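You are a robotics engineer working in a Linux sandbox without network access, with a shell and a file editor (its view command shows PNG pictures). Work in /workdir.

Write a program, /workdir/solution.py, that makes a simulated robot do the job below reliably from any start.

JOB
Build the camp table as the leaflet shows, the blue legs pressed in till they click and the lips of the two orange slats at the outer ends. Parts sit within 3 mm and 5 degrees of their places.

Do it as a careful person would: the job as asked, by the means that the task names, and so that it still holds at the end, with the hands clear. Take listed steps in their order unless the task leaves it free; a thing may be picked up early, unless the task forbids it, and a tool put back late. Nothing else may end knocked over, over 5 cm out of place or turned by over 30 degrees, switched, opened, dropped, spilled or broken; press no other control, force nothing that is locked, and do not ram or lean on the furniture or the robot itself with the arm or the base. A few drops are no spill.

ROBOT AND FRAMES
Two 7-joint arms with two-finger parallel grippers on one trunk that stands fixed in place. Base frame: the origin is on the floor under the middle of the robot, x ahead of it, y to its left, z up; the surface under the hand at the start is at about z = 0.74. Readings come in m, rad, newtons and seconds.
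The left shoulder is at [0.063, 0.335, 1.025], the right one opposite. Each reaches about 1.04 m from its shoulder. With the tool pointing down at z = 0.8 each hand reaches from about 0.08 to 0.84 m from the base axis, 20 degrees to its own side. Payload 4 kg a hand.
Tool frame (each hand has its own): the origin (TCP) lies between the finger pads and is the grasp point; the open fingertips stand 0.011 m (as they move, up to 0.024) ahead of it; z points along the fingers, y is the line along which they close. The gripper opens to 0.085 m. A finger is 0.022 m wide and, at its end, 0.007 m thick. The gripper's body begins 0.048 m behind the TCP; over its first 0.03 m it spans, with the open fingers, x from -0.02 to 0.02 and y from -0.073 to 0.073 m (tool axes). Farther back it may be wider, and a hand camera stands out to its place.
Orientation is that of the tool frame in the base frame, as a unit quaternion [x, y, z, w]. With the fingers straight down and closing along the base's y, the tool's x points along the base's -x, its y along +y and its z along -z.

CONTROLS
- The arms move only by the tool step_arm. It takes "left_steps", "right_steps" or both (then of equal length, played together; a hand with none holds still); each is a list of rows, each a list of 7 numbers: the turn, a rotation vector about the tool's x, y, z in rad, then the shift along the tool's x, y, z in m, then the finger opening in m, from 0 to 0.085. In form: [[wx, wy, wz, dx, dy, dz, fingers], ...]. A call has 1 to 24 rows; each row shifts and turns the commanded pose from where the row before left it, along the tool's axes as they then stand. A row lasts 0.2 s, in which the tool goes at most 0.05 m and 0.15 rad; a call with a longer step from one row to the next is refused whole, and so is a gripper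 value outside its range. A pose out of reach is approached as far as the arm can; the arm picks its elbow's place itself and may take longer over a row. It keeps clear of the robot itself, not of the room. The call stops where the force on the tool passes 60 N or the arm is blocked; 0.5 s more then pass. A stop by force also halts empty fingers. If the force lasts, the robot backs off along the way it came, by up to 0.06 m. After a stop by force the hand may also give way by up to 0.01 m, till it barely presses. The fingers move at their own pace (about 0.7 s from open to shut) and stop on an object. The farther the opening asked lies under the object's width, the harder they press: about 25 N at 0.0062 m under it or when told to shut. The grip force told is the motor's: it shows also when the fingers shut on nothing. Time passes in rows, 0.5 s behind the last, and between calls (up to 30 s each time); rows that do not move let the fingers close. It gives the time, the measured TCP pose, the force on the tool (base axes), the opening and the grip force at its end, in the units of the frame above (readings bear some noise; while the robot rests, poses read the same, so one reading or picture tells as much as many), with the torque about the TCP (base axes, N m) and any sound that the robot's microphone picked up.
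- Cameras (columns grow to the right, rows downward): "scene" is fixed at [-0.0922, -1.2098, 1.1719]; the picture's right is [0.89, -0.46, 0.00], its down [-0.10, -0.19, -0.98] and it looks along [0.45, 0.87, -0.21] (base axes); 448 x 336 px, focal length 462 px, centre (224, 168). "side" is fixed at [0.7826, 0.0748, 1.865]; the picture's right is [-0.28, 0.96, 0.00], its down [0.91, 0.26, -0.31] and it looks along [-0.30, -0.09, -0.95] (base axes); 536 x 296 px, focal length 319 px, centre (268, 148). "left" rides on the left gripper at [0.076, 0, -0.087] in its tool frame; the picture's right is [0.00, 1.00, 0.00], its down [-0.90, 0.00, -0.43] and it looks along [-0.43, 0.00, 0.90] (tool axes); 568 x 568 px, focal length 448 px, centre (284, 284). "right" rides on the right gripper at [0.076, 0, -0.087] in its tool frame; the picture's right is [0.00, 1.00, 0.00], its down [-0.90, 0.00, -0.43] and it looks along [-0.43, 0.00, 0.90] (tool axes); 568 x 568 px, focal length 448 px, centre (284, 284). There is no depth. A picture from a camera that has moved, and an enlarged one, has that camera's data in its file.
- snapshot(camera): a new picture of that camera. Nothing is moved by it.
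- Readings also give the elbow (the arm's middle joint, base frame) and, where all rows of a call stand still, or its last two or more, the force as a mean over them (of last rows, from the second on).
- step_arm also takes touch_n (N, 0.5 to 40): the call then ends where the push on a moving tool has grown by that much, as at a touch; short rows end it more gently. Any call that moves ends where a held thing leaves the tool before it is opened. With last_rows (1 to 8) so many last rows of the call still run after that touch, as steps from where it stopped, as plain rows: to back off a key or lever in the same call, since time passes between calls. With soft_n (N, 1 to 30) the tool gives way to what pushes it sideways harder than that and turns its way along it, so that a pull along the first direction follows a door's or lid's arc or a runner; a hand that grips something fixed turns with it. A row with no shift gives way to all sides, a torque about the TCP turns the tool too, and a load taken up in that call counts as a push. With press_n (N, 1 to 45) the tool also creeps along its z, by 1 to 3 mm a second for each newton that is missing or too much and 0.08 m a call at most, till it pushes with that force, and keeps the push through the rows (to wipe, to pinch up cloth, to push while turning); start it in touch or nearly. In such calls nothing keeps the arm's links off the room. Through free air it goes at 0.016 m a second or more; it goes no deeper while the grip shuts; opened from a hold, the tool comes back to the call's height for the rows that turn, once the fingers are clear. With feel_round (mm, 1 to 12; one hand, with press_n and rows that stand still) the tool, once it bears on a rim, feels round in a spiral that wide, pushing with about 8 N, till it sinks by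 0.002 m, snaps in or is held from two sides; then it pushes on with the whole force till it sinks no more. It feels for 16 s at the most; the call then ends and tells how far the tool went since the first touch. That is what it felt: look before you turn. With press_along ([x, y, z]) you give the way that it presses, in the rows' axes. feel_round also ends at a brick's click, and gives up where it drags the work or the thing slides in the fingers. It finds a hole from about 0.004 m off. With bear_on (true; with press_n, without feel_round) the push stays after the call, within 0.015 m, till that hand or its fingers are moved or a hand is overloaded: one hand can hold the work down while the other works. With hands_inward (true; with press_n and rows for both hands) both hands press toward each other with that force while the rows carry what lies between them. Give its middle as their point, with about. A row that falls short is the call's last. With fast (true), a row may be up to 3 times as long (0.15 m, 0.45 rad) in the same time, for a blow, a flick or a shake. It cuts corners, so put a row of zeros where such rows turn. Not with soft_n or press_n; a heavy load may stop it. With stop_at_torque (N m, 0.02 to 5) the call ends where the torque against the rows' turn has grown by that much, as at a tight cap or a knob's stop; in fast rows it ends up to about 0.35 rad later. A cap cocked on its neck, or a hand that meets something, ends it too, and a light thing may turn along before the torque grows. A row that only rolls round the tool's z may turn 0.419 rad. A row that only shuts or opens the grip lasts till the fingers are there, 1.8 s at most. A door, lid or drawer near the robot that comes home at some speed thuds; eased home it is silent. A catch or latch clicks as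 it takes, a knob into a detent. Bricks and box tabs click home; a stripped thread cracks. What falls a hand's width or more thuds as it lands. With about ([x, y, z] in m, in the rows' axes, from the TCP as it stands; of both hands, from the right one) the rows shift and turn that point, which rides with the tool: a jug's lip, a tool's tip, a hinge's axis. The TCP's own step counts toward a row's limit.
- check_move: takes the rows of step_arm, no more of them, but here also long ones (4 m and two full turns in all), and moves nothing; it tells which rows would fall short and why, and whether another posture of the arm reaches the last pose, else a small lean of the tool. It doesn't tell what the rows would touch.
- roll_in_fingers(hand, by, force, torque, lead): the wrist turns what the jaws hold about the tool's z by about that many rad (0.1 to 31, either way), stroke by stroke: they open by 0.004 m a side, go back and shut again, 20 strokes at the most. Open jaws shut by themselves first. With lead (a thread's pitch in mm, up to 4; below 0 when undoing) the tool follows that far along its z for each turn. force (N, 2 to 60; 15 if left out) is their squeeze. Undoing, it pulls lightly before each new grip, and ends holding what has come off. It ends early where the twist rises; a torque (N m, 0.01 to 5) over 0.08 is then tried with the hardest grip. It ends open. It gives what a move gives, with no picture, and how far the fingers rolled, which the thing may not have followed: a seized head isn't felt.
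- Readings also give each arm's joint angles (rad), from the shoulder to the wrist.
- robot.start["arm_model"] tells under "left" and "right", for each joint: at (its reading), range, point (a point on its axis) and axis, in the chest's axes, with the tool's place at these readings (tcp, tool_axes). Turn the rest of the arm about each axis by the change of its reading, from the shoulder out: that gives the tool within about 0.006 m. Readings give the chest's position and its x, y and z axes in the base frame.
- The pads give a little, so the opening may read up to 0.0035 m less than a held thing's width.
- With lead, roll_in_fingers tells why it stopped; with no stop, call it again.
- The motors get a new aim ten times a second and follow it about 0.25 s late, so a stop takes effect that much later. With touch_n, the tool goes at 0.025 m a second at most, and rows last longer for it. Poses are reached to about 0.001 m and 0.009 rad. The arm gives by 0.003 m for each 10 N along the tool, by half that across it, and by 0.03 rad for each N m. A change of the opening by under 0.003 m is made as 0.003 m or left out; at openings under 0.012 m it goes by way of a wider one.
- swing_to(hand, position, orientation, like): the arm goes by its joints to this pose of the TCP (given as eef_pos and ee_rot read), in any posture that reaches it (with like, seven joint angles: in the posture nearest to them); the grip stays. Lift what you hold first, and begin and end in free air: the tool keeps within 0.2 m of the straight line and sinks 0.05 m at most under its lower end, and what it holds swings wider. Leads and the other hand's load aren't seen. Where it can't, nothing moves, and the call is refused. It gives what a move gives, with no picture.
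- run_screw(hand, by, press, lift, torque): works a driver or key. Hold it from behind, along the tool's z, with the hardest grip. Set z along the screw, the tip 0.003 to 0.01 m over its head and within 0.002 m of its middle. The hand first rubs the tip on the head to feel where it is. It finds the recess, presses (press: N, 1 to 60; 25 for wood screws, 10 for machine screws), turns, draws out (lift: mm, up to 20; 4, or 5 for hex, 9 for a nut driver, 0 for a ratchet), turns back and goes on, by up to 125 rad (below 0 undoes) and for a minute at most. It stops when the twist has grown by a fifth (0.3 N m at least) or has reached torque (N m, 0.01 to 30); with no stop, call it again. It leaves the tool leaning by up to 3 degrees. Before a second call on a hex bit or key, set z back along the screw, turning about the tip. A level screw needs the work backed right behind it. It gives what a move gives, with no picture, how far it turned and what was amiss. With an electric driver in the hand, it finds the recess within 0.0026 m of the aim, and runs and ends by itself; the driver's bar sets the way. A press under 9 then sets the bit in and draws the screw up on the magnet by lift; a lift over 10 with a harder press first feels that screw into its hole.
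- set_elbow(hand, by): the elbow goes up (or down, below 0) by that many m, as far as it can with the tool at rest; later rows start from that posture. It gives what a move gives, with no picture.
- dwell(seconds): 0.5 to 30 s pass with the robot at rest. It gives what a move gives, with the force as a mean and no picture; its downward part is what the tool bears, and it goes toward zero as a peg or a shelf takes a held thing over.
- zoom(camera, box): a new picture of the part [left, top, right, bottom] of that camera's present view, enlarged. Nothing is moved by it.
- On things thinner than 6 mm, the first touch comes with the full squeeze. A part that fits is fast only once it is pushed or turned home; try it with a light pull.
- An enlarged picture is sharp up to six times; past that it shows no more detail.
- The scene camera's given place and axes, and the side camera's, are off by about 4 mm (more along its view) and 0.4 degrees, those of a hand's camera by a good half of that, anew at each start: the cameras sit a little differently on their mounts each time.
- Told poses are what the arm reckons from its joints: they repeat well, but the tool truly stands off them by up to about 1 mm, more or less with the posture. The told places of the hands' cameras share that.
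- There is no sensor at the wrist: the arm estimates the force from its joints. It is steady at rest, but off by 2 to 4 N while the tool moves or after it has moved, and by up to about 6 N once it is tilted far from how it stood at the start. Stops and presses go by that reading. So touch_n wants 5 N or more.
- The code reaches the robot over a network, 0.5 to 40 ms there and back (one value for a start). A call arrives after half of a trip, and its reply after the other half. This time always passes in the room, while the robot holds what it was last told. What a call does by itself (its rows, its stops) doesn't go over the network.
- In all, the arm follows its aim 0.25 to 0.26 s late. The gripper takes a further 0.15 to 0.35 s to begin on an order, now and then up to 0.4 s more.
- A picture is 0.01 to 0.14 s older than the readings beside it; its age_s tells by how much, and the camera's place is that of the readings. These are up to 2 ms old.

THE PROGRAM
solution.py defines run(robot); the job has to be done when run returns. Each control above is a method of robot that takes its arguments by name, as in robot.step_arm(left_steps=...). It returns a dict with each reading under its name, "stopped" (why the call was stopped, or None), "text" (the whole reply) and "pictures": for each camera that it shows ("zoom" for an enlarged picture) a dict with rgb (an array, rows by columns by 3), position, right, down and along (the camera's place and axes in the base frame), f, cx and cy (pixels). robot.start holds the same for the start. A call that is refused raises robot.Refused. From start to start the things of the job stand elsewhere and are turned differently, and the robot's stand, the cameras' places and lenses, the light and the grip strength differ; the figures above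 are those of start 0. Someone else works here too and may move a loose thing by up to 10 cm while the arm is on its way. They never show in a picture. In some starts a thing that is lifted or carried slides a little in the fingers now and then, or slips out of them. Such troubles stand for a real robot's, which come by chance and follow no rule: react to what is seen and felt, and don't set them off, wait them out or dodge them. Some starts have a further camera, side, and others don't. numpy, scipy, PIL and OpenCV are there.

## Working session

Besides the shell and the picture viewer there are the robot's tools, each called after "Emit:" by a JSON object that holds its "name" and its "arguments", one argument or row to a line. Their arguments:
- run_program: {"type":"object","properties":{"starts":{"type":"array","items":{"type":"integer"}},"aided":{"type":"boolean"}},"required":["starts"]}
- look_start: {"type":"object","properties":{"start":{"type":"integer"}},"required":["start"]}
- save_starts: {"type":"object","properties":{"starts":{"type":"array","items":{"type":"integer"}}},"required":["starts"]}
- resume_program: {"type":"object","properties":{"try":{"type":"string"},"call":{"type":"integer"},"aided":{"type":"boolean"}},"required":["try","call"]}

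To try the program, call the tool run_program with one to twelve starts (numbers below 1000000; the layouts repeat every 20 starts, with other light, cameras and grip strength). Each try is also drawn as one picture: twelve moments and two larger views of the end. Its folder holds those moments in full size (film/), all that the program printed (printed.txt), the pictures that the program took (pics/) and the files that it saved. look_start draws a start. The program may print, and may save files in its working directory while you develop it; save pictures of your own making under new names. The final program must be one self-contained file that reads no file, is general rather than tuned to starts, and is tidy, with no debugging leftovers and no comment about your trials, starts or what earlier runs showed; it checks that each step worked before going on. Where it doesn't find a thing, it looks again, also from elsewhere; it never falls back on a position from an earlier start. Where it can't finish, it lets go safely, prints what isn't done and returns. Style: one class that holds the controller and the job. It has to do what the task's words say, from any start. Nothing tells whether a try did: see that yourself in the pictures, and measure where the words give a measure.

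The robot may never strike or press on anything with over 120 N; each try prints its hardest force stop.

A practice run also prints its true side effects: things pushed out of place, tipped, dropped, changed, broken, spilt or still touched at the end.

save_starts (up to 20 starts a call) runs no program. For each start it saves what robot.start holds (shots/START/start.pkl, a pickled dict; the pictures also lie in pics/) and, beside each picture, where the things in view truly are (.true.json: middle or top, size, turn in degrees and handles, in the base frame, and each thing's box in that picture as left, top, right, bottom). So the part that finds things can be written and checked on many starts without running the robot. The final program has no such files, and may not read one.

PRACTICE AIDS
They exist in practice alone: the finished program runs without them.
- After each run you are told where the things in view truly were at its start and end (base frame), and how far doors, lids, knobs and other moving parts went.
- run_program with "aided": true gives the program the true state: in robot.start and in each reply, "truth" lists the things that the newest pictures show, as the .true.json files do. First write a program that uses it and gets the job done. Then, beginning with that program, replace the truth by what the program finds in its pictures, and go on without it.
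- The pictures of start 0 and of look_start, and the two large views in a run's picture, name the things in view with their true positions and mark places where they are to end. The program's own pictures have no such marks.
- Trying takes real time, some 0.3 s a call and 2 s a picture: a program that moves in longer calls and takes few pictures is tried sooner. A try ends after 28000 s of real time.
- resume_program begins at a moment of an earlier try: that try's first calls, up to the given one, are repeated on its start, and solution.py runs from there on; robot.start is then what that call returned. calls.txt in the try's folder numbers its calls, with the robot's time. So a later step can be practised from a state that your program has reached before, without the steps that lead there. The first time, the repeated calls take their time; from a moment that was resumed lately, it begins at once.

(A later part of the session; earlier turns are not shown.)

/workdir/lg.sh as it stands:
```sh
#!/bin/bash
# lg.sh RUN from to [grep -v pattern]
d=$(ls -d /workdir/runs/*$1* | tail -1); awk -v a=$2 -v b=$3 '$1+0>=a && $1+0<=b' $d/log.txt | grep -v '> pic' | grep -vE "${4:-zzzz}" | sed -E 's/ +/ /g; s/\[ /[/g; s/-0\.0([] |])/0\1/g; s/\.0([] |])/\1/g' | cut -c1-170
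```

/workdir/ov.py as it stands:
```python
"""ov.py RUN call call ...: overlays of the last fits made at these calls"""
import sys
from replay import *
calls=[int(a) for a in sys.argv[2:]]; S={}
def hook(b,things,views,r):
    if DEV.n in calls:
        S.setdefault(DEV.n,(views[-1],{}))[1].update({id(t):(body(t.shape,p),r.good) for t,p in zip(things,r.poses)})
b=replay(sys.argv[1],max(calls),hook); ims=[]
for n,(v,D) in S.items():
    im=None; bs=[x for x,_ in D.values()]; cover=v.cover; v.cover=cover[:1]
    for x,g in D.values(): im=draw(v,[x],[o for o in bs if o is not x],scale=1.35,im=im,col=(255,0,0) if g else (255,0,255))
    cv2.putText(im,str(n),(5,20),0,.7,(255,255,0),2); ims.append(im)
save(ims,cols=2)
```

Emit:
{"name": "run_program", "arguments": {
  "starts": [69,70,71,72]
}}

```text
start 69: the program ran to its end; ended at 1386 s after 954 calls; force stops 0; side effects: none; picture: runs/018_start69/film.png
truly, at the start (base frame, m): table spine middle [0.309, 0.044, 0.767], turned 119.0 degrees; black table skid middle [0.605, 0.378, 0.752], turned -178.0 degrees; pegged table rail middle [0.5, 0.046, 0.77], turned -92.0 degrees; black table skid middle [0.585, -0.344, 0.752], turned -179.0 degrees; pegged table rail middle [0.55, 0.045, 0.77], turned -92.0 degrees; bamboo slat middle [0.377, 0.455, 0.769], turned -92.0 degrees; bamboo slat middle [0.375, 0.387, 0.769], turned -92.0 degrees; bamboo slat middle [0.373, 0.319, 0.769], turned -92.0 degrees; bamboo slat middle [0.36, -0.131, 0.769], turned -92.0 degrees; bamboo slat middle [0.358, -0.199, 0.769], turned -92.0 degrees; orange edge slat middle [0.371, 0.251, 0.773], turned -92.0 degrees; orange edge slat middle [0.357, -0.267, 0.773], turned -92.0 degrees; blue table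 leg middle [0.269, -0.338, 0.813], turned -92.0 degrees; blue table leg middle [0.324, -0.339, 0.813], turned -92.0 degrees; blue table leg middle [0.379, -0.341, 0.813], turned -92.0 degrees; blue table leg middle [0.434, -0.342, 0.813], turned -92.0 degrees
truly, at the end (base frame, m): table spine middle [0.368, 0.059, 0.767], turned 90.0 degrees; black table skid middle [0.368, -0.047, 0.767], turned -91.0 degrees; pegged table rail middle [0.498, 0.066, 0.77], turned -92.0 degrees; black table skid middle [0.369, 0.164, 0.767], turned -90.0 degrees; pegged table rail middle [0.551, 0.045, 0.77], turned -92.0 degrees; bamboo slat middle [0.377, 0.455, 0.769], turned -92.0 degrees; bamboo slat middle [0.375, 0.387, 0.769], turned -92.0 degrees; bamboo slat middle [0.373, 0.319, 0.769], turned -92.0 degrees; bamboo slat middle [0.36, -0.131, 0.769], turned -92.0 degrees; bamboo slat middle [0.358, -0.199, 0.769], turned -92.0 degrees; orange edge slat middle [0.371, 0.251, 0.773], turned -92.0 degrees; orange edge slat middle [0.357, -0.267, 0.773], turned -92.0 degrees; blue table leg middle [0.438, -0.047, 0.808], turned -62.0 degrees; blue table leg middle [0.298, -0.046, 0.808], turned 91.0 degrees; blue table leg middle [0.299, 0.164, 0.808], turned -47.0 degrees; blue table leg middle [0.439, 0.163, 0.808], turned -46.0 degrees
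setback: the skid left the right hand
setback: the leg does not go in
setback: the leg does not go in
setback: the leg left the right hand
setback: no loose leg is found
setback: no loose leg is found
setback: the left hand missed the leg
setback: the rail does not go in
not done: rail, bamboo, orange

start 70: the program ran to its end; ended at 868 s after 707 calls; force stops 0; side effects: none; picture: runs/018_start70/film.png
truly, at the start (base frame, m): table spine middle [0.501, -0.009, 0.767], turned 56.0 degrees; black table skid middle [0.827, 0.322, 0.761], turned -85.0 degrees; pegged table rail middle [0.688, -0.027, 0.77], turned -92.0 degrees; black table skid middle [0.793, -0.378, 0.752], turned -177.0 degrees; pegged table rail middle [0.738, -0.028, 0.77], turned -92.0 degrees; bamboo slat middle [0.564, 0.381, 0.769], turned -92.0 degrees; bamboo slat middle [0.562, 0.314, 0.769], turned -92.0 degrees; bamboo slat middle [0.56, 0.246, 0.769], turned -92.0 degrees; bamboo slat middle [0.548, -0.204, 0.769], turned -92.0 degrees; bamboo slat middle [0.546, -0.272, 0.769], turned -92.0 degrees; orange edge slat middle [0.558, 0.178, 0.773], turned -92.0 degrees; orange edge slat middle [0.544, -0.34, 0.773], turned -92.0 degrees; blue table leg middle [0.457, -0.411, 0.813], turned -92.0 degrees; blue table leg middle [0.512, -0.412, 0.813], turned -92.0 degrees; blue table leg middle [0.567, -0.414, 0.813], turned -92.0 degrees; blue table leg middle [0.622, -0.415, 0.813], turned -92.0 degrees
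truly, at the end (base frame, m): table spine middle [0.536, -0.016, 0.767], turned 89.0 degrees; black table skid middle [0.533, -0.121, 0.767], turned -91.0 degrees; pegged table rail middle [0.466, -0.014, 0.854], turned 89.0 degrees; black table skid middle [0.538, 0.089, 0.767], turned -91.0 degrees; pegged table rail middle [0.606, -0.017, 0.854], turned -91.0 degrees; bamboo slat middle [0.534, -0.099, 0.863], turned -91.0 degrees; bamboo slat middle [0.538, 0.069, 0.863], turned -91.0 degrees; bamboo slat middle [0.536, 0.027, 0.863], turned -91.0 degrees; bamboo slat middle [0.536, -0.015, 0.863], turned -91.0 degrees; bamboo slat middle [0.535, -0.058, 0.863], turned -91.0 degrees; orange edge slat middle [0.538, 0.111, 0.868], turned 89.0 degrees; orange edge slat middle [0.534, -0.142, 0.868], turned -91.0 degrees; blue table leg middle [0.463, -0.12, 0.808], turned -63.0 degrees; blue table leg middle [0.603, -0.122, 0.808], turned -64.0 degrees; blue table leg middle [0.468, 0.091, 0.808], turned -33.0 degrees; blue table leg middle [0.608, 0.088, 0.808], turned -63.0 degrees
the table is built

start 71: the program ran to its end; ended at 979 s after 740 calls; force stops 0; side effects: none; picture: runs/018_start71/film.png
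truly, at the start (base frame, m): table spine middle [0.547, 0.037, 0.767], turned 148.0 degrees; black table skid middle [0.824, 0.388, 0.762], turned -110.0 degrees; pegged table rail middle [0.713, 0.055, 0.77], turned -90.0 degrees; black table skid middle [0.803, -0.303, 0.764], turned 129.0 degrees; pegged table rail middle [0.763, 0.055, 0.77], turned -90.0 degrees; bamboo slat middle [0.579, 0.46, 0.769], turned -90.0 degrees; bamboo slat middle [0.579, 0.392, 0.769], turned -90.0 degrees; bamboo slat middle [0.579, 0.324, 0.769], turned -90.0 degrees; bamboo slat middle [0.578, -0.126, 0.769], turned -90.0 degrees; bamboo slat middle [0.578, -0.194, 0.769], turned -90.0 degrees; orange edge slat middle [0.578, 0.256, 0.773], turned -90.0 degrees; orange edge slat middle [0.578, -0.262, 0.773], turned -90.0 degrees; blue table leg middle [0.493, -0.335, 0.813], turned -90.0 degrees; blue table leg middle [0.548, -0.335, 0.813], turned -90.0 degrees; blue table leg middle [0.603, -0.335, 0.813], turned -90.0 degrees; blue table leg middle [0.658, -0.335, 0.813], turned -90.0 degrees
truly, at the end (base frame, m): table spine middle [0.556, 0.062, 0.767], turned 91.0 degrees; black table skid middle [0.557, -0.044, 0.767], turned -87.0 degrees; pegged table rail middle [0.704, 0.063, 0.77], turned -90.0 degrees; black table skid middle [0.554, 0.168, 0.767], turned 92.0 degrees; pegged table rail middle [0.763, 0.055, 0.77], turned -90.0 degrees; bamboo slat middle [0.579, 0.46, 0.769], turned -90.0 degrees; bamboo slat middle [0.579, 0.392, 0.769], turned -90.0 degrees; bamboo slat middle [0.579, 0.324, 0.769], turned -90.0 degrees; bamboo slat middle [0.578, -0.126, 0.769], turned -90.0 degrees; bamboo slat middle [0.578, -0.194, 0.769], turned -90.0 degrees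; orange edge slat middle [0.578, 0.256, 0.773], turned -90.0 degrees; orange edge slat middle [0.578, -0.262, 0.773], turned -90.0 degrees; blue table leg middle [0.487, -0.047, 0.808], turned -57.0 degrees; blue table leg middle [0.627, -0.041, 0.808], turned -58.0 degrees; blue table leg middle [0.624, 0.17, 0.808], turned -58.0 degrees; blue table leg middle [0.484, 0.165, 0.808], turned -27.0 degrees
setback: the rail does not go in
setback: the rail does not go in
setback: the rail does not go in
setback: the rail does not go in
not done: rail, bamboo, orange

start 72: the program ran to its end; ended at 855 s after 671 calls; force stops 0; side effects: none; picture: runs/018_start72/film.png
truly, at the start (base frame, m): table spine middle [0.411, -0.127, 0.767], turned 178.0 degrees; black table skid middle [0.632, 0.306, 0.767], turned -169.0 degrees; pegged table rail middle [0.601, -0.059, 0.77], turned -92.0 degrees; black table skid middle [0.652, -0.413, 0.767], turned -58.0 degrees; pegged table rail middle [0.651, -0.061, 0.77], turned -92.0 degrees; bamboo slat middle [0.479, 0.35, 0.769], turned -92.0 degrees; bamboo slat middle [0.477, 0.282, 0.769], turned -92.0 degrees; bamboo slat middle [0.475, 0.214, 0.769], turned -92.0 degrees; bamboo slat middle [0.46, -0.236, 0.769], turned -92.0 degrees; bamboo slat middle [0.458, -0.304, 0.769], turned -92.0 degrees; orange edge slat middle [0.473, 0.146, 0.773], turned -92.0 degrees; orange edge slat middle [0.456, -0.372, 0.773], turned -92.0 degrees; blue table leg middle [0.369, -0.442, 0.813], turned -92.0 degrees; blue table leg middle [0.424, -0.444, 0.813], turned -92.0 degrees; blue table leg middle [0.479, -0.445, 0.813], turned -92.0 degrees; blue table leg middle [0.534, -0.447, 0.813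], turned -92.0 degrees
truly, at the end (base frame, m): table spine middle [0.453, -0.045, 0.767], turned -92.0 degrees; black table skid middle [0.449, -0.15, 0.767], turned -92.0 degrees; pegged table rail middle [0.383, -0.043, 0.854], turned -92.0 degrees; black table skid middle [0.458, 0.06, 0.767], turned -92.0 degrees; pegged table rail middle [0.524, -0.047, 0.854], turned -92.0 degrees; bamboo slat middle [0.479, 0.35, 0.769], turned -92.0 degrees; bamboo slat middle [0.477, 0.282, 0.769], turned -92.0 degrees; bamboo slat middle [0.464, 0.024, 0.87], turned -92.0 degrees; bamboo slat middle [0.453, -0.045, 0.863], turned -92.0 degrees; bamboo slat middle [0.458, -0.304, 0.769], turned -92.0 degrees; orange edge slat middle [0.473, 0.146, 0.773], turned -92.0 degrees; orange edge slat middle [0.456, -0.372, 0.773], turned -92.0 degrees; blue table leg middle [0.528, 0.058, 0.808], turned -33.0 degrees; blue table leg middle [0.388, 0.062, 0.808], turned -3.0 degrees; blue table leg middle [0.379, -0.148, 0.808], turned -33.0 degrees; blue table leg middle [0.519, -0.153, 0.808], turned -65.0 degrees
setback: the rail does not go in
setback: the rail does not go in
setback: the left hand did not get through
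setback: the left hand did not get through
setback: there is no room to lay the bamboo down
setback: there is no room to lay the bamboo down
setback: there is no room to lay the bamboo down
not done: bamboo, orange
```

```bash
cd /workdir; for s in 69 70 71 72; do echo == $s; ./lg.sh 018_start$s 0 3000 | grep -E ' fill |SETBACK|square_up|END|SHORT|elbow' | sed -E 's/ t=[0-9]+ clock=[0-9]+//' | tr '\n' ';' | cut -c1-1500; echo; done
```

```text
== 69
 34 fill (spine,0); 58 fill (skid,1); 71 SETBACK the skid left the right hand; 97 fill (skid,1); 130 fill (skid,-1); 142 elbow left [394.1 282. 1276. ]; 142 SHORT row 1; 168 fill (leg,(1,1)); 205 fill (leg,(1,-1)); 274 SETBACK the leg does not go in; 276 fill (leg,(1,-1)); 331 SETBACK the leg does not go in; 363 elbow right [186. -145. 1381.1]; 363 SHORT row 1; 368 fill (leg,(1,-1)); 368 square_up ; 436 fill (leg,(-1,1)); 448 SETBACK the leg left the right hand; 526 elbow left [333.1 263. 1337.9]; 526 SHORT row 1; 532 fill (leg,(-1,1)); 575 fill (leg,(-1,-1)); 575 SETBACK no loose leg is found; 624 elbow left [74.9 254.1 1438.9]; 624 SHORT row 1; 654 elbow left [307.1 187.9 1334.9]; 654 SHORT row 1; 660 fill (leg,(-1,-1)); 660 SETBACK no loose leg is found; 684 fill (leg,(-1,-1)); 703 SETBACK the left hand missed the leg; 756 elbow left [287.9 221.1 1360.9]; 756 SHORT row 1; 788 fill (leg,(-1,-1)); 800 elbow left [377. 172. 1251.1]; 800 SHORT row 1; 849 fill (rail,-1); 861 square_up ; 943 SETBACK the rail does not go in; 954 END t=972;

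== 70
 34 fill (spine,0); 58 fill (skid,1); 92 fill (skid,-1); 104 elbow left [436. 366.1 1211.1]; 104 SHORT row 1; 130 fill (leg,(1,1)); 165 fill (leg,(1,-1)); 202 fill (leg,(-1,1)); 238 fill (leg,(-1,-1)); 274 fill (rail,-1); 286 square_up ; 344 fill (rail,1); 395 fill (bamboo,0); 435 fill (bamboo,1); 476 fill (bamboo,2); 516 fill (bamboo,-1); 557 fill (bamboo,-2); 601 fill (orange,3); 652 fill (orange,-3); 707 END t=582;

== 71
 34 fill (spine,0); 45 elbow left [360.2 221. 1299.1]; 45 SHORT row 1; 58 fill (skid,1); 95 fill (skid,-1); 129 fill (leg,(1,1)); 145 elbow right [309.9 -46. 1208.9]; 145 SHORT row 1; 165 fill (leg,(1,-1)); 202 fill (leg,(-1,1)); 238 fill (leg,(-1,-1)); 274 fill (rail,-1); 286 square_up ; 371 SETBACK the rail does not go in; 373 fill (rail,-1); 424 SETBACK the rail does not go in; 459 fill (rail,-1); 471 square_up ; 483 elbow right [288.8 -184.8 1346.1]; 483 SHORT row 1; 559 SETBACK the rail does not go in; 626 fill (rail,-1); 638 square_up ; 728 SETBACK the rail does not go in; 740 END t=658;

== 72
 34 fill (spine,0); 58 fill (skid,1); 94 fill (skid,-1); 106 elbow left [385.1 357.9 1291.1]; 106 SHORT row 1; 132 fill (leg,(1,1)); 173 fill (leg,(1,-1)); 217 fill (leg,(-1,1)); 253 fill (leg,(-1,-1)); 295 fill (rail,-1); 307 square_up ; 393 SETBACK the rail does not go in; 395 fill (rail,-1); 443 SETBACK the rail does not go in; 477 fill (rail,-1); 489 square_up ; 548 fill (rail,1); 598 fill (bamboo,0); 635 fill (bamboo,1); 647 SHORT row 10 (row 10: joint 1 at its end (1 is at the shoulder); short by 0.036 m and 0 rad); 649 SHORT row 1 (row 1: joint 1 at its end (1 is at the shoulder); short by 0.019 m and 0 rad); 651 SHORT row 1 (row 1: joint 1 at its end (1 is at the shoulder); short by 0.018 m and 0.017 rad); 652 SETBACK the left hand did not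 get through; 654 fill (bamboo,1); 655 elbow left [398. 344. 1276.]; 655 SHORT row 1; 656 SHORT row 1 (row 1: joint 1 at its end (1 is at the shoulder); short by 0.027 m and 0.017 rad); 658 SHORT row 1 (row 1: joint 1 at its end (1 is at the shoulder); short by 0.014 m and 0 rad); 660 SHORT row 1 (row 1: joint 1 at its end (1 is at the shoulder); short by 0.016 m and 0.017 rad); 661 SETBACK the left hand did not get through; 663 SHORT row 3 (row 3: joint 1 at its end (1 is at the shoulder); short by 0.007 m and 0 rad); 663 SETBACK there is no room to lay the bamboo down; 665 SHORT row 2 (row 2: joint 1 at its end (1 is at the shoulder); short by 0.005 m and 0 rad); 665 SETBACK there is no room to lay the bamboo down; 665 SETBACK ther
```

```bash
cd /workdir && ./lg.sh 018_start71 274 371 | cut -c1-130 | awk 'NR<=125'
```

```text
 274 fit spine+5 v2 [553.2 62.2 767.1|0 0 89.6] d [1.3 0.1 -0.3] 0.6 n1116 s0.67 
 274 fit skid+1 v2 [552.6 -43.2 767.1|0 0 -0.9] d [0.1 -0. 0. ] 0.1 n692 s0.72 
 274 fit leg v2 [482.4 -42.3 760.1|-0.1 0.1 29.7] d [0.1 0.6 -0.7] 0.1 n337 s0.61 
 274 fill (rail,-1) t=242 clock=359
 274 inspect 
 275 > r 8 [442.7 -17.4 1011.1|-179.8 -25 -0.1] F [-0.9 -2.8 1.2] w 85.2 q7 -0.82 
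 278 > r 4 [581.9 -17.2 1011.5|180 -25 0] F [-0.6 -1.9 1.1] w 85.2 q7 -0.51 
 281 > r 5 [581.3 143 1011.7|179.8 -25 0.1] F [0. -1.5 0.6] w 85.2 q7 -0.71 
 284 > r 4 [442.3 142.9 1010.5|180 -25 0] F [0. -0.5 0.3] w 85.2 q7 -0.90 
 286 fit spine+6 v4 [551.3 61.3 766.8|0 0 90.2] d [-1.9 -1. -0.7] 0.6 n7073 s0.52 
 286 fit spine v4 [551.3 62 766.8|0 0 90.3] d [-0. 0.8 0. ] 0.1 n1887 s0.62 
 286 fit skid+2 v4 [550.6 167.5 766.8|0 0 -0.1] d [-0.1 -0.2 0. ] 0.1 n2557 s0.58 
 286 fit skid+2 v4 [551.9 -43.3 766.8|0 0 -1.2] d [0.1 0.8 0. ] 0.9 n2641 s0.54 
 286 square_up 
 287 > r 8 [551.7 -74.8 814.6|180 -0.3 0.5] F [-0.9 -0.1 -0.2] w 0 q7 -0.22 
 288 > r 1 [551.8 -74.7 814.8|180 -0.3 0.5] F [-0.6 0.1 -0.4] w 0 q7 -0.22 
 289 > r 3 [551.2 -74.6 784.6|180 -0.2 0.5] F [0.4 0.7 1.7] w 0 q7 -0.19 
 290 > l 11 [550.5 199.6 835|179.9 0.2 0.5] F [-1.6 -0.5 -0.5] w 0 q7 -0.09 
 291 > l 1 [551.1 198.8 814.5|179.9 0.2 0.5] F [-2.2 -0.5 0.4] w 0 q7 -0.08 
 292 > l 1 [551.1 198.8 814.3|179.9 0.2 0.5] F [-2.1 -0.4 0.5] w 0 q7 -0.08 
 293 > l 4 [550.4 199 784.8|179.9 0.2 0.5] F [-1.3 -0.3 1.2] w 0 q7 -0.07 
 294 > l 12 [551.2 192.9 784.5|-179.8 0.2 0.6] F [-2.1 6.7 0.2] w 0 q7 -0.09 
 294 > r 12 [552.6 -64 785.1|179.7 -0.2 0.3] F [-0.5 -6. 1. ] w 0 q7 -0.22 
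 295 > l 3 [550.7 200.4 784.2|179.9 0.2 0.5] F [-1.5 -1.3 0. ] w 0 q7 -0.07 
 295 > r 3 [551.2 -71.2 784.8|180 -0.3 0.3] F [0.9 0.7 -0.4] w 0 q7 -0.20 
 296 > l 3 [550.6 200.6 913.6|179.9 0.2 0.5] F [-0.7 0. -1.3] w 0 q7 -0.12 
 297 > r 3 [551.1 -71.3 913.9|180 -0.3 0.3] F [-0.9 -1.3 -0.5] w 0 q7 -0.27 
 297 inspect 
 298 > l 10 [359.6 519.4 1020.1|180 -0.1 17.4] F [-0.8 -0.5 -0.6] w 0 q7 0.36 
 299 > r 4 [440.4 -15.5 1010.4|-179.7 -25.2 -0.2] F [0.2 -1.6 -0.2] w 85.2 q7 -0.87 
 302 > r 4 [579.4 -14.6 1011.6|-179.8 -25.1 -0.2] F [-0.3 -1.8 -0.2] w 85.2 q7 -0.55 
 305 > r 5 [579.6 144.4 1011.2|-179.8 -25.1 -0.2] F [-0.4 -0.4 0.7] w 85.2 q7 -0.74 
 308 > r 4 [439.1 144.4 1011|-179.8 -25.2 -0.2] F [-0.7 -0.4 1.2] w 85.2 q7 -0.95 
 310 fit spine+6 v4 [551.1 64.4 767.5|0 0 90.3] d [-0.1 -0.1 0.1] 0 n7064 s0.56 
 310 fit spine v4 [551.2 64.4 767.5|0 0 90.3] d [0.1 -0. -0. ] 0 n1904 s0.60 
 310 fit skid+2 v4 [550.3 169.6 767.5|0 0 0.2] d [-0.2 0.1 0. ] 0.1 n2529 s0.57 
 310 fit skid+2 v4 [551.8 -40.7 767.5|0 0 0] d [0.2 -0.2 0. ] 0.3 n2624 s0.55 
 311 > r 17 [360.1 -520.6 1020.6|-179.8 0.3 -17.1] F [0.3 0.4 0.5] w 85.2 q7 0.60 
 311 take left rail[713.3 54.6 764.5|1.3 -0.2 -90] way[-4.2 0 18.5|180 15 180]38 
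 312 > l 15 [711.3 86.9 888.9|178.8 15.1 89.8] F [-2.2 -0.1 0.7] w 38.1 q7 -1.59 
 314 fit rail v1 [713.6 55.1 763.9|1 -0.1 -89.9] d [0.4 0.5 -0.6] 0.3 n466 s0.66 
 315 > l 2 [713.2 68.7 821.3|178.9 15.2 89.7] F [-2. 0.6 -0.3] w 38.1 q7 -1.57 
 317 fit rail v1 [713.5 55.1 764.2|0.6 -0.1 -89.9] d [-0.2 -0.1 0.3] 0.4 n446 s0.62 
 317 fit rail v2 [713.5 55.2 764.3|0.4 0 -89.9] d [-0. 0.1 0. ] 0.3 n914 s0.64 
 317 fit rail v2 [713.4 55.2 764.3|0.2 0 -89.9] d [-0. 0. 0.] 0.1 n914 s0.64 
 317 fit rail v2 [713.4 56.3 764.5|90.2 -0.1 -89.9] d [-0.1 1.2 0.2] 0.2 n709 s0.26 BAD
 317 fit rail v2 [713.4 56 764.5|-179.7 0 -89.9] d [-0. 0.8 0.2] 0 n210 s0.81 
 317 fit rail v2 [706.6 54.6 763.8|-89 0 -89.9] d [-6.9 -0.6 -0.5] 0.6 n1002 s0.27 BAD
 318 > l 1 [713.2 67.7 813.8|179.6 15.2 90] F [-2. 1.5 -2. ] w 38.1 q7 -1.58 
 319 > l 4 [714.1 58.9 783|179.6 15.2 89.9] F [-1.3 2.4 0.6] w 38.1 q7 -1.56 
 320 > l 1 [714.1 58.9 783.2|179.6 15.2 89.9] F [-1.2 2.1 0.7] w 18 q7 -1.56 
 320 take = True
 321 > l 3 [713.3 58.7 813.5|179.7 15.1 90] F [-1.8 1.1 -2.9] w 18 q7 -1.59 
 321 insert left (rail,-1) [0 0 0|0 0 0] 
 321 line_up left (rail,-1) [0 0 0|0 0 0] [0. 0. 23.] 
 322 > l 24 [561.7 59.2 933.6|-175.9 2.2 -27.5] F [0.4 -0.8 -0.3] w 18 q7 0.05 
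 323 > l 10 [481.7 58.9 933.3|179.8 15 -89.4] F [1. -3.8 -1.1] w 18 q7 0.84 
 324 > l 1 [481.6 59 915.3|-180 15 -89.3] F [-0.8 -2.8 0.1] w 18 q7 0.83 
 326 fit rail v1 [480.7 63.1 896.8|0 0 90.8] d [-0. -0.1 0. ] 0.2 n334 s0.58 
 326 fit spine+6 v1 [551.4 65.7 765|0 0 90.6] d [0.2 1.3 -2.4] 0.3 n963 s0.55 
 326 fit skid+2 v1 [552.6 -39.4 765|0 0 0.3] d [0. 0. 0.] 0 n0 s0.00 BAD
 326 fit skid+2 v1 [550 170.6 765|0 0 0.8] d [0.1 -0.3 -0. ] 0.3 n525 s0.51 
 327 > l 1 [482.5 59.8 914.1|179.9 15 -89.4] F [-1.1 -3. 0.2] w 18 q7 0.83 
 328 > l 1 [482.2 60.2 893.5|179.9 15 -89.4] F [0. -1.8 0.2] w 18 q7 0.82 
 329 > l 1 [482.3 60.2 887.6|-180 15 -89.3] F [-0.3 -2.5 1.6] w 18 q7 0.81 
 331 fit rail v1 [481.3 64.3 869.5|-0.1 0 90.8] d [0. -0. 0.] 0.1 n334 s0.58 
 331 fit spine+6 v2 [551.5 66.1 764.6|0 0 90.5] d [0.2 0.3 -2.8] 0 n1807 s0.55 
 331 fit skid+2 v2 [552.7 -39.1 764.6|0 0 0.3] d [0. 0. 0.] 0 n0 s0.00 BAD
 331 fit skid+2 v2 [550.1 170.8 764.6|0 0 0.7] d [-0.1 -0.1 -0. ] 0.1 n925 s0.48 
 332 > l 1 [482.1 60.9 887.1|-180 14.9 -89.2] F [-0.3 -2.5 0.5] w 18 q7 0.81 
 334 fit rail v1 [481.1 64.9 868.8|-0.1 0 90.8] d [0. -0. 0.] 0 n334 s0.58 
 334 fit spine+6 v2 [551.6 66 764.6|0 0 90.6] d [0.1 -0. -2.9] 0 n1812 s0.55 
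 334 fit skid+2 v2 [552.8 -39.1 764.6|0 0 0.3] d [0. 0. 0.] 0 n0 s0.00 BAD
 334 fit skid+2 v2 [550.2 170.9 764.6|0 0 0.7] d [-0. 0. -0.] 0 n926 s0.49 
 334 feed left [-0. -0. -1000.] 0.013 0.01 
 335 > l 5 [482.1 60.9 874|179.9 15 -89.4] F [-0.9 -2.5 0.7] w 18 q7 0.81 
 336 > l 3 [482.2 60.9 867.2|179.9 15 -89.4] F [-0.3 -1.9 7.9] w 18 q7 0.81 
 336 feed = True
 338 fit rail v1 [481.5 64.8 848.7|0 -0.2 90.8] d [0. 0. 0.] 0.1 n332 s0.58 
 339 > l 4 [482.2 61 887.5|-180 14.9 -89.3] F [-1. -1.8 -1. ] w 18 q7 0.81 
 339 line_up left (rail,-1) [0 0 0|0 0 0] [0. 0. 23.] 
 340 > l 1 [482 59.8 912.4|179.9 15 -89.4] F [-0.1 -3. -2.1] w 18 q7 0.82 
 342 fit rail v1 [481.3 64.2 894|-0.1 -0.1 90.8] d [-0. -0. -0.] 0.1 n332 s0.58 
 342 fit spine+6 v1 [551.2 65.4 765.8|0 0 90.6] d [-0.4 -0.6 -1.6] 0.1 n947 s0.54 
 342 fit skid+2 v1 [552.5 -39.7 765.8|0 0 0.4] d [0. 0. 0.] 0 n0 s0.00 BAD
 342 fit skid+2 v1 [550 170.3 765.8|0 0 1.2] d [0.4 0. 0. ] 0.4 n511 s0.51 
 343 > l 3 [482.1 58.7 914.9|-180 14.9 -89.3] F [0.1 -1.8 -1.5] w 18 q7 0.82 
 344 > l 1 [481.8 59 894.7|179.9 15 -89.4] F [0.3 -0.5 -1.5] w 18 q7 0.81 
 345 > l 1 [482.2 59 888.5|179.9 15 -89.4] F [-0.3 -2.8 -0.2] w 18 q7 0.81 
 347 fit rail v1 [481.4 63.1 870.4|-0.1 -0.1 90.8] d [0. -0. 0.] 0 n332 s0.58 
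 347 fit spine+6 v2 [551.7 66 764.7|0 0 90.6] d [0.5 0.6 -2.7] 0 n1801 s0.53 
 347 fit skid+2 v2 [553 -39.2 764.7|0 0 0.3] d [0. 0. 0.] 0 n0 s0.00 BAD
 347 fit skid+2 v2 [551.2 169 764.7|0 0 3.3] d [0.6 -1.8 0. ] 2.2 n942 s0.47 
 348 > l 1 [483.1 58.5 887.3|-180 15 -89.3] F [-0.5 -2.3 -0.6] w 18 q7 0.81 
 350 fit rail v1 [482.1 62.5 868.8|-0.1 -0.1 90.8] d [0. -0. 0.] 0 n332 s0.58 
 350 fit spine+6 v2 [551.5 65.8 765|0 0 90.6] d [-0.2 -0.2 -2.4] 0 n1762 s0.54 
 350 fit skid+2 v2 [552.9 -39.3 765|0 0 0.3] d [0. 0. 0.] 0 n0 s0.00 BAD
 350 fit skid+2 v2 [551 168.6 765|0 0 3.5] d [0. -0.2 0. ] 0.2 n928 s0.48 
 350 feed left [-0. -0. -1000.] 0.013 0.01 
 351 > l 5 [482.7 58.7 874.6|179.9 15 -89.4] F [-1. -2.5 0. ] w 18 q7 0.80 
 352 > l 3 [482.7 58.5 867.4|179.9 15.1 -89.2] F [-1.9 -0.8 5.5] w 18 q7 0.81 
 352 feed = True
 354 fit rail v1 [481.8 62.7 848.8|0 -0.2 90.9] d [-0. 0. 0.] 0 n332 s0.58 
 355 > l 4 [482.7 58.2 887.4|-180 14.9 -89.3] F [0.1 -1.2 -1. ] w 18 q7 0.82 
 355 line_up left (rail,-1) [0 0 0|0 0 0] [0. 0. 23.] 
 356 > l 3 [482.8 57.1 913.4|-180 14.9 -89.3] F [-2.5 -0.6 -2.1] w 18 q7 0.83 
 358 fit rail v1 [481.7 61.3 894.7|0 -0.1 90.8] d [-0. 0. -0.] 0 n332 s0.58 
 358 fit spine+6 v1 [551.2 65.1 765.7|0 0 90.8] d [-0.3 -0.7 -1.7] 0.1 n947 s0.53 
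 358 fit skid+2 v1 [552.8 -40.1 765.7|0 0 0.5] d [0. 0. 0.] 0 n0 s0.00 BAD
 358 fit skid+2 v1 [550.8 167.5 765.7|0 0 4.3] d [0.3 -0.4 0. ] 0.6 n533 s0.49 
 359 > l 3 [482.7 55.6 915.1|179.9 15 -89.4] F [-1.5 -0.8 -1.1] w 18 q7 0.82 
 360 > l 1 [482.4 56 894.9|-180 15 -89.3] F [-0.1 -2.1 -0.1] w 18 q7 0.81 
 361 > l 1 [482.5 56 888.6|179.9 15 -89.4] F [-0.7 -2.1 0.4] w 18 q7 0.81 
 363 fit rail v1 [481.5 60.3 870.8|0 -0.1 90.8] d [0. -0. 0.] 0 n332 s0.59 
 363 fit spine+6 v2 [551.4 65.4 765.5|0 0 90.8] d [0.2 0.4 -1.9] 0 n1772 s0.53 
 363 fit skid+2 v2 [553.1 -39.7 765.5|0 0 0.5] d [0. 0. 0.] 0 n0 s0.00 BAD
 363 fit skid+2 v2 [550.9 167.9 765.5|0 0 4.2] d [-0. 0.1 0. ] 0.1 n936 s0.49 
 364 > l 1 [483.2 56.9 887.6|179.9 15 -89.4] F [-0.7 -2.2 -0.2] w 18 q7 0.81 
 366 fit rail v1 [482.3 60.8 869.3|-0.1 -0.1 90.9] d [0. 0. -0.] 0 n332 s0.58 
 366 fit spine+6 v2 [551.6 65.5 765.2|0 0 90.8] d [0.2 0. -2.3] 0 n1766 s0.53 
 366 fit skid+2 v2 [553.3 -39.7 765.2|0 0 0.5] d [0. 0. 0.] 0 n0 s0.00 BAD
 366 fit skid+2 v2 [551.1 168 765.2|0 0 4.2] d [0.1 0. 0. ] 0 n929 s0.49 
 366 feed left [-0. -0. -1000.] 0.013 0.01 
 367 > l 5 [483.4 56.6 874.3|179.9 15 -89.4] F [-0.9 -0.3 1. ] w 18 q7 0.81 
 368 > l 3 [483.4 56.7 867.5|179.9 15.1 -89.4] F [-2.5 -0.7 4.8] w 18 q7 0.80 
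```

```bash
cd /workdir && python ov.py 018_start71 334 347 2>&1 | tail -3; ./lg.sh 018_start69 205 275 | cut -c1-120 | grep -v 'fit leg v1 .* 0 n' | awk 'NR>=14 && NR<=62'
```

```text
 214 take = True
 215 > r 3 [378.7 -341.4 852.5|-179.9 -0.3 0.2] F [0.7 -0.3 -0.4] w 14.1 q7 -0.08 
 215 insert right (leg,(1,-1)) [0 0 0|0 0 60] 
 215 line_up right (leg,(1,-1)) [0 0 0|0 0 60] [0. 0. 26.] 
 216 > r 15 [299.3 164.2 871.1|179.7 0 58.8] F [0.3 -1.3 -0.4] w 14.1 q7 -0.37 
 217 > r 1 [299.3 163.7 867.3|179.8 -0.3 58.7] F [-0.3 -1.2 0.9] w 14.1 q7 -0.38 
 219 fit leg v1 [294.4 155.2 812.3|0 6.8 58.7] d [-5.8 -8.5 3.7] 7.1 n226 s0.42 
 219 fit spine+3 v1 [366 57.3 767.3|0 0 88.1] d [0.2 0.1 0.4] 0.1 n884 s0.53 
 219 fit skid+1 v1 [369.6 162.6 767.3|0 0 -1.3] d [0. 0. 0.] 0 n497 s0.47 
 220 > r 1 [301.9 166.8 866.1|179.6 -7.3 58.6] F [0.1 -1.6 -0.6] w 14.1 q7 -0.45 
 221 > r 1 [301.3 166.7 846.4|179.6 -7.3 58.7] F [1.3 -1. -1.1] w 14.1 q7 -0.46 
 222 > r 1 [301.3 166.9 840.1|179.7 -7.2 58.6] F [1.8 -1.1 0. ] w 14.1 q7 -0.47 
 224 fit leg v1 [300.3 163.2 783.4|-0.3 -0.8 58.6] d [0.1 0. -1. ] 0.6 n224 s0.45 
 224 fit spine+3 v2 [365.9 57.2 767.6|0 0 88.1] d [-0.1 -0.1 0.7] 0 n1527 s0.52 
 224 fit skid+1 v2 [369.6 162.5 767.6|0 0 -1.4] d [0. 0. -0.] 0 n949 s0.46 
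 225 > r 1 [302.4 166.9 840.9|179.6 -6.5 58.5] F [0.7 -2.5 0. ] w 14.1 q7 -0.46 
 227 fit leg v1 [301.2 163 784.1|-0.4 -0.3 58.6] d [0.1 0.1 -0.2] 0.2 n224 s0.44 
 227 fit spine+3 v2 [366 57.3 767.8|0 0 88.1] d [0.1 0. 0.9] 0 n1532 s0.51 
 227 fit skid+1 v2 [369.7 162.6 767.8|0 0 -1.4] d [0. 0. -0.] 0 n952 s0.45 
 228 > r 1 [300.6 168.4 842.8|179.5 -6.5 58.7] F [1.1 -2.8 0.4] w 14.1 q7 -0.46 
 230 fit spine+3 v2 [365.9 57.2 767.5|0 0 88.1] d [-0.1 -0.1 0.6] 0 n1534 s0.51 
 230 fit skid+1 v2 [369.5 162.5 767.5|0 0 -1.4] d [-0. 0. -0.] 0 n952 s0.45 
 231 > r 1 [301.3 167.2 842.5|179.6 -6.5 58.5] F [1.5 -2.3 0.7] w 14.1 q7 -0.46 
 233 fit spine+3 v2 [366 57.2 767.3|0 0 88.1] d [0.1 0.1 0.4] 0 n1540 s0.53 
 233 fit skid+1 v2 [369.7 162.6 767.3|0 0 -1.4] d [0. 0. -0.] 0 n955 s0.48 
 233 feed right [-0. -0. -1000.] 0.012 0.014 
 234 > r 5 [301 168 836.4|179.4 -6.6 58.6] F [-1.1 -4.1 10.6] w 14.1 q7 -0.47 
 235 > r 10 [301.1 168.5 836.3|179.5 -7 58.6] F [-0.3 -2.2 9.5] w 14.1 q7 -0.47 
 236 > r 10 [301.6 169.8 836.4|179.6 -7.1 58.7] F [-0.6 -0.6 9.3] w 14.1 q7 -0.47 
 236 feed = False
 237 > r 3 [300.8 167 842.4|179.6 -6.5 58.5] F [0.1 -1.3 -0.2] w 14.1 q7 -0.46 
 237 line_up right (leg,(1,-1)) [0 0 0|0 0 60] [0. 0. 26.] 
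 238 > r 1 [301.8 167.2 866.4|179.5 -6.4 58.7] F [-0.2 -1.5 -0.4] w 14.1 q7 -0.43 
 240 fit leg v1 [300.3 164.5 809.2|-0.3 -0.1 58.6] d [0.1 0.3 0.2] 0.1 n224 s0.43 
 240 fit spine+3 v1 [365.5 58 768.1|0 0 87.6] d [-0.5 0.7 1.2] 0.4 n783 s0.53 
 240 fit skid+1 v1 [369.8 163.2 768.1|0 0 -2.1] d [-0.2 -0.1 -0. ] 0.3 n504 s0.52 
 241 > r 3 [301.2 169 867.7|179.5 -6.4 58.1] F [1. -2.1 0.6] w 14.1 q7 -0.44 
 242 > r 1 [301.4 169.1 847.7|179.6 -6.3 58.1] F [1.1 -2.5 1. ] w 14.1 q7 -0.46 
 243 > r 1 [301.6 168.2 841.7|179.5 -6.4 58.1] F [0.4 -2.1 0.8] w 14.1 q7 -0.46 
 245 fit spine+3 v2 [365.7 57.9 767.9|0 0 87.7] d [0.2 -0.1 1. ] 0.1 n1442 s0.54 
 245 fit skid+1 v2 [369.8 163.2 767.9|0 0 -2.1] d [-0. 0. -0.] 0.1 n958 s0.50 
 246 > r 1 [301.5 169.7 842.5|179.5 -6.4 58.1] F [0.8 -2.6 0.9] w 14.1 q7 -0.46 
 248 fit spine+3 v2 [365.7 58 767.9|0 0 87.8] d [-0. 0. 1.] 0 n1436 s0.53 
 248 fit skid+1 v2 [369.8 163.2 767.9|0 0 -2.1] d [0. 0. -0.] 0 n958 s0.49 
 249 > r 1 [301.5 169.6 842.3|179.5 -6.4 58.1] F [0.8 -2.5 0.9] w 14.1 q7 -0.46 
 251 fit leg v1 [299.8 166.1 784.7|-0.3 -0.3 58.1] d [0. 0.1 0. ] 0.1 n224 s0.44 
 251 fit spine+3 v2 [365.7 57.9 767.9|0 0 87.8] d [0. -0. 1.] 0 n1436 s0.53 
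 251 fit skid+1 v2 [369.7 163.2 767.9|0 0 -2.1] d [0. 0. -0.] 0 n958 s0.49 
 252 > r 1 [301.5 169.6 842.3|179.5 -6.4 58.1] F [0.7 -2.6 0.8] w 14.1 q7 -0.46 
```

```bash
cd /workdir && ls && wc -l src/*.py
```

```text
dev.py
devtail.py
dry.py
lg.sh
mk.sh
mont.py
old
ov.py
pic.py
pics
replay.py
runs
shots
solution.py
src
start0
t1.py
t2.py
t3.py
t_base.py
tmp
truth.py
vt.py
  331 src/a_geometry.py
  350 src/b_vision.py
  182 src/c_plan.py
  221 src/d1_moving.py
  109 src/d2_looking.py
  211 src/d3_finding.py
  209 src/d4_places.py
  162 src/d5_handling.py
  256 src/d6_job.py
 2031 total
```

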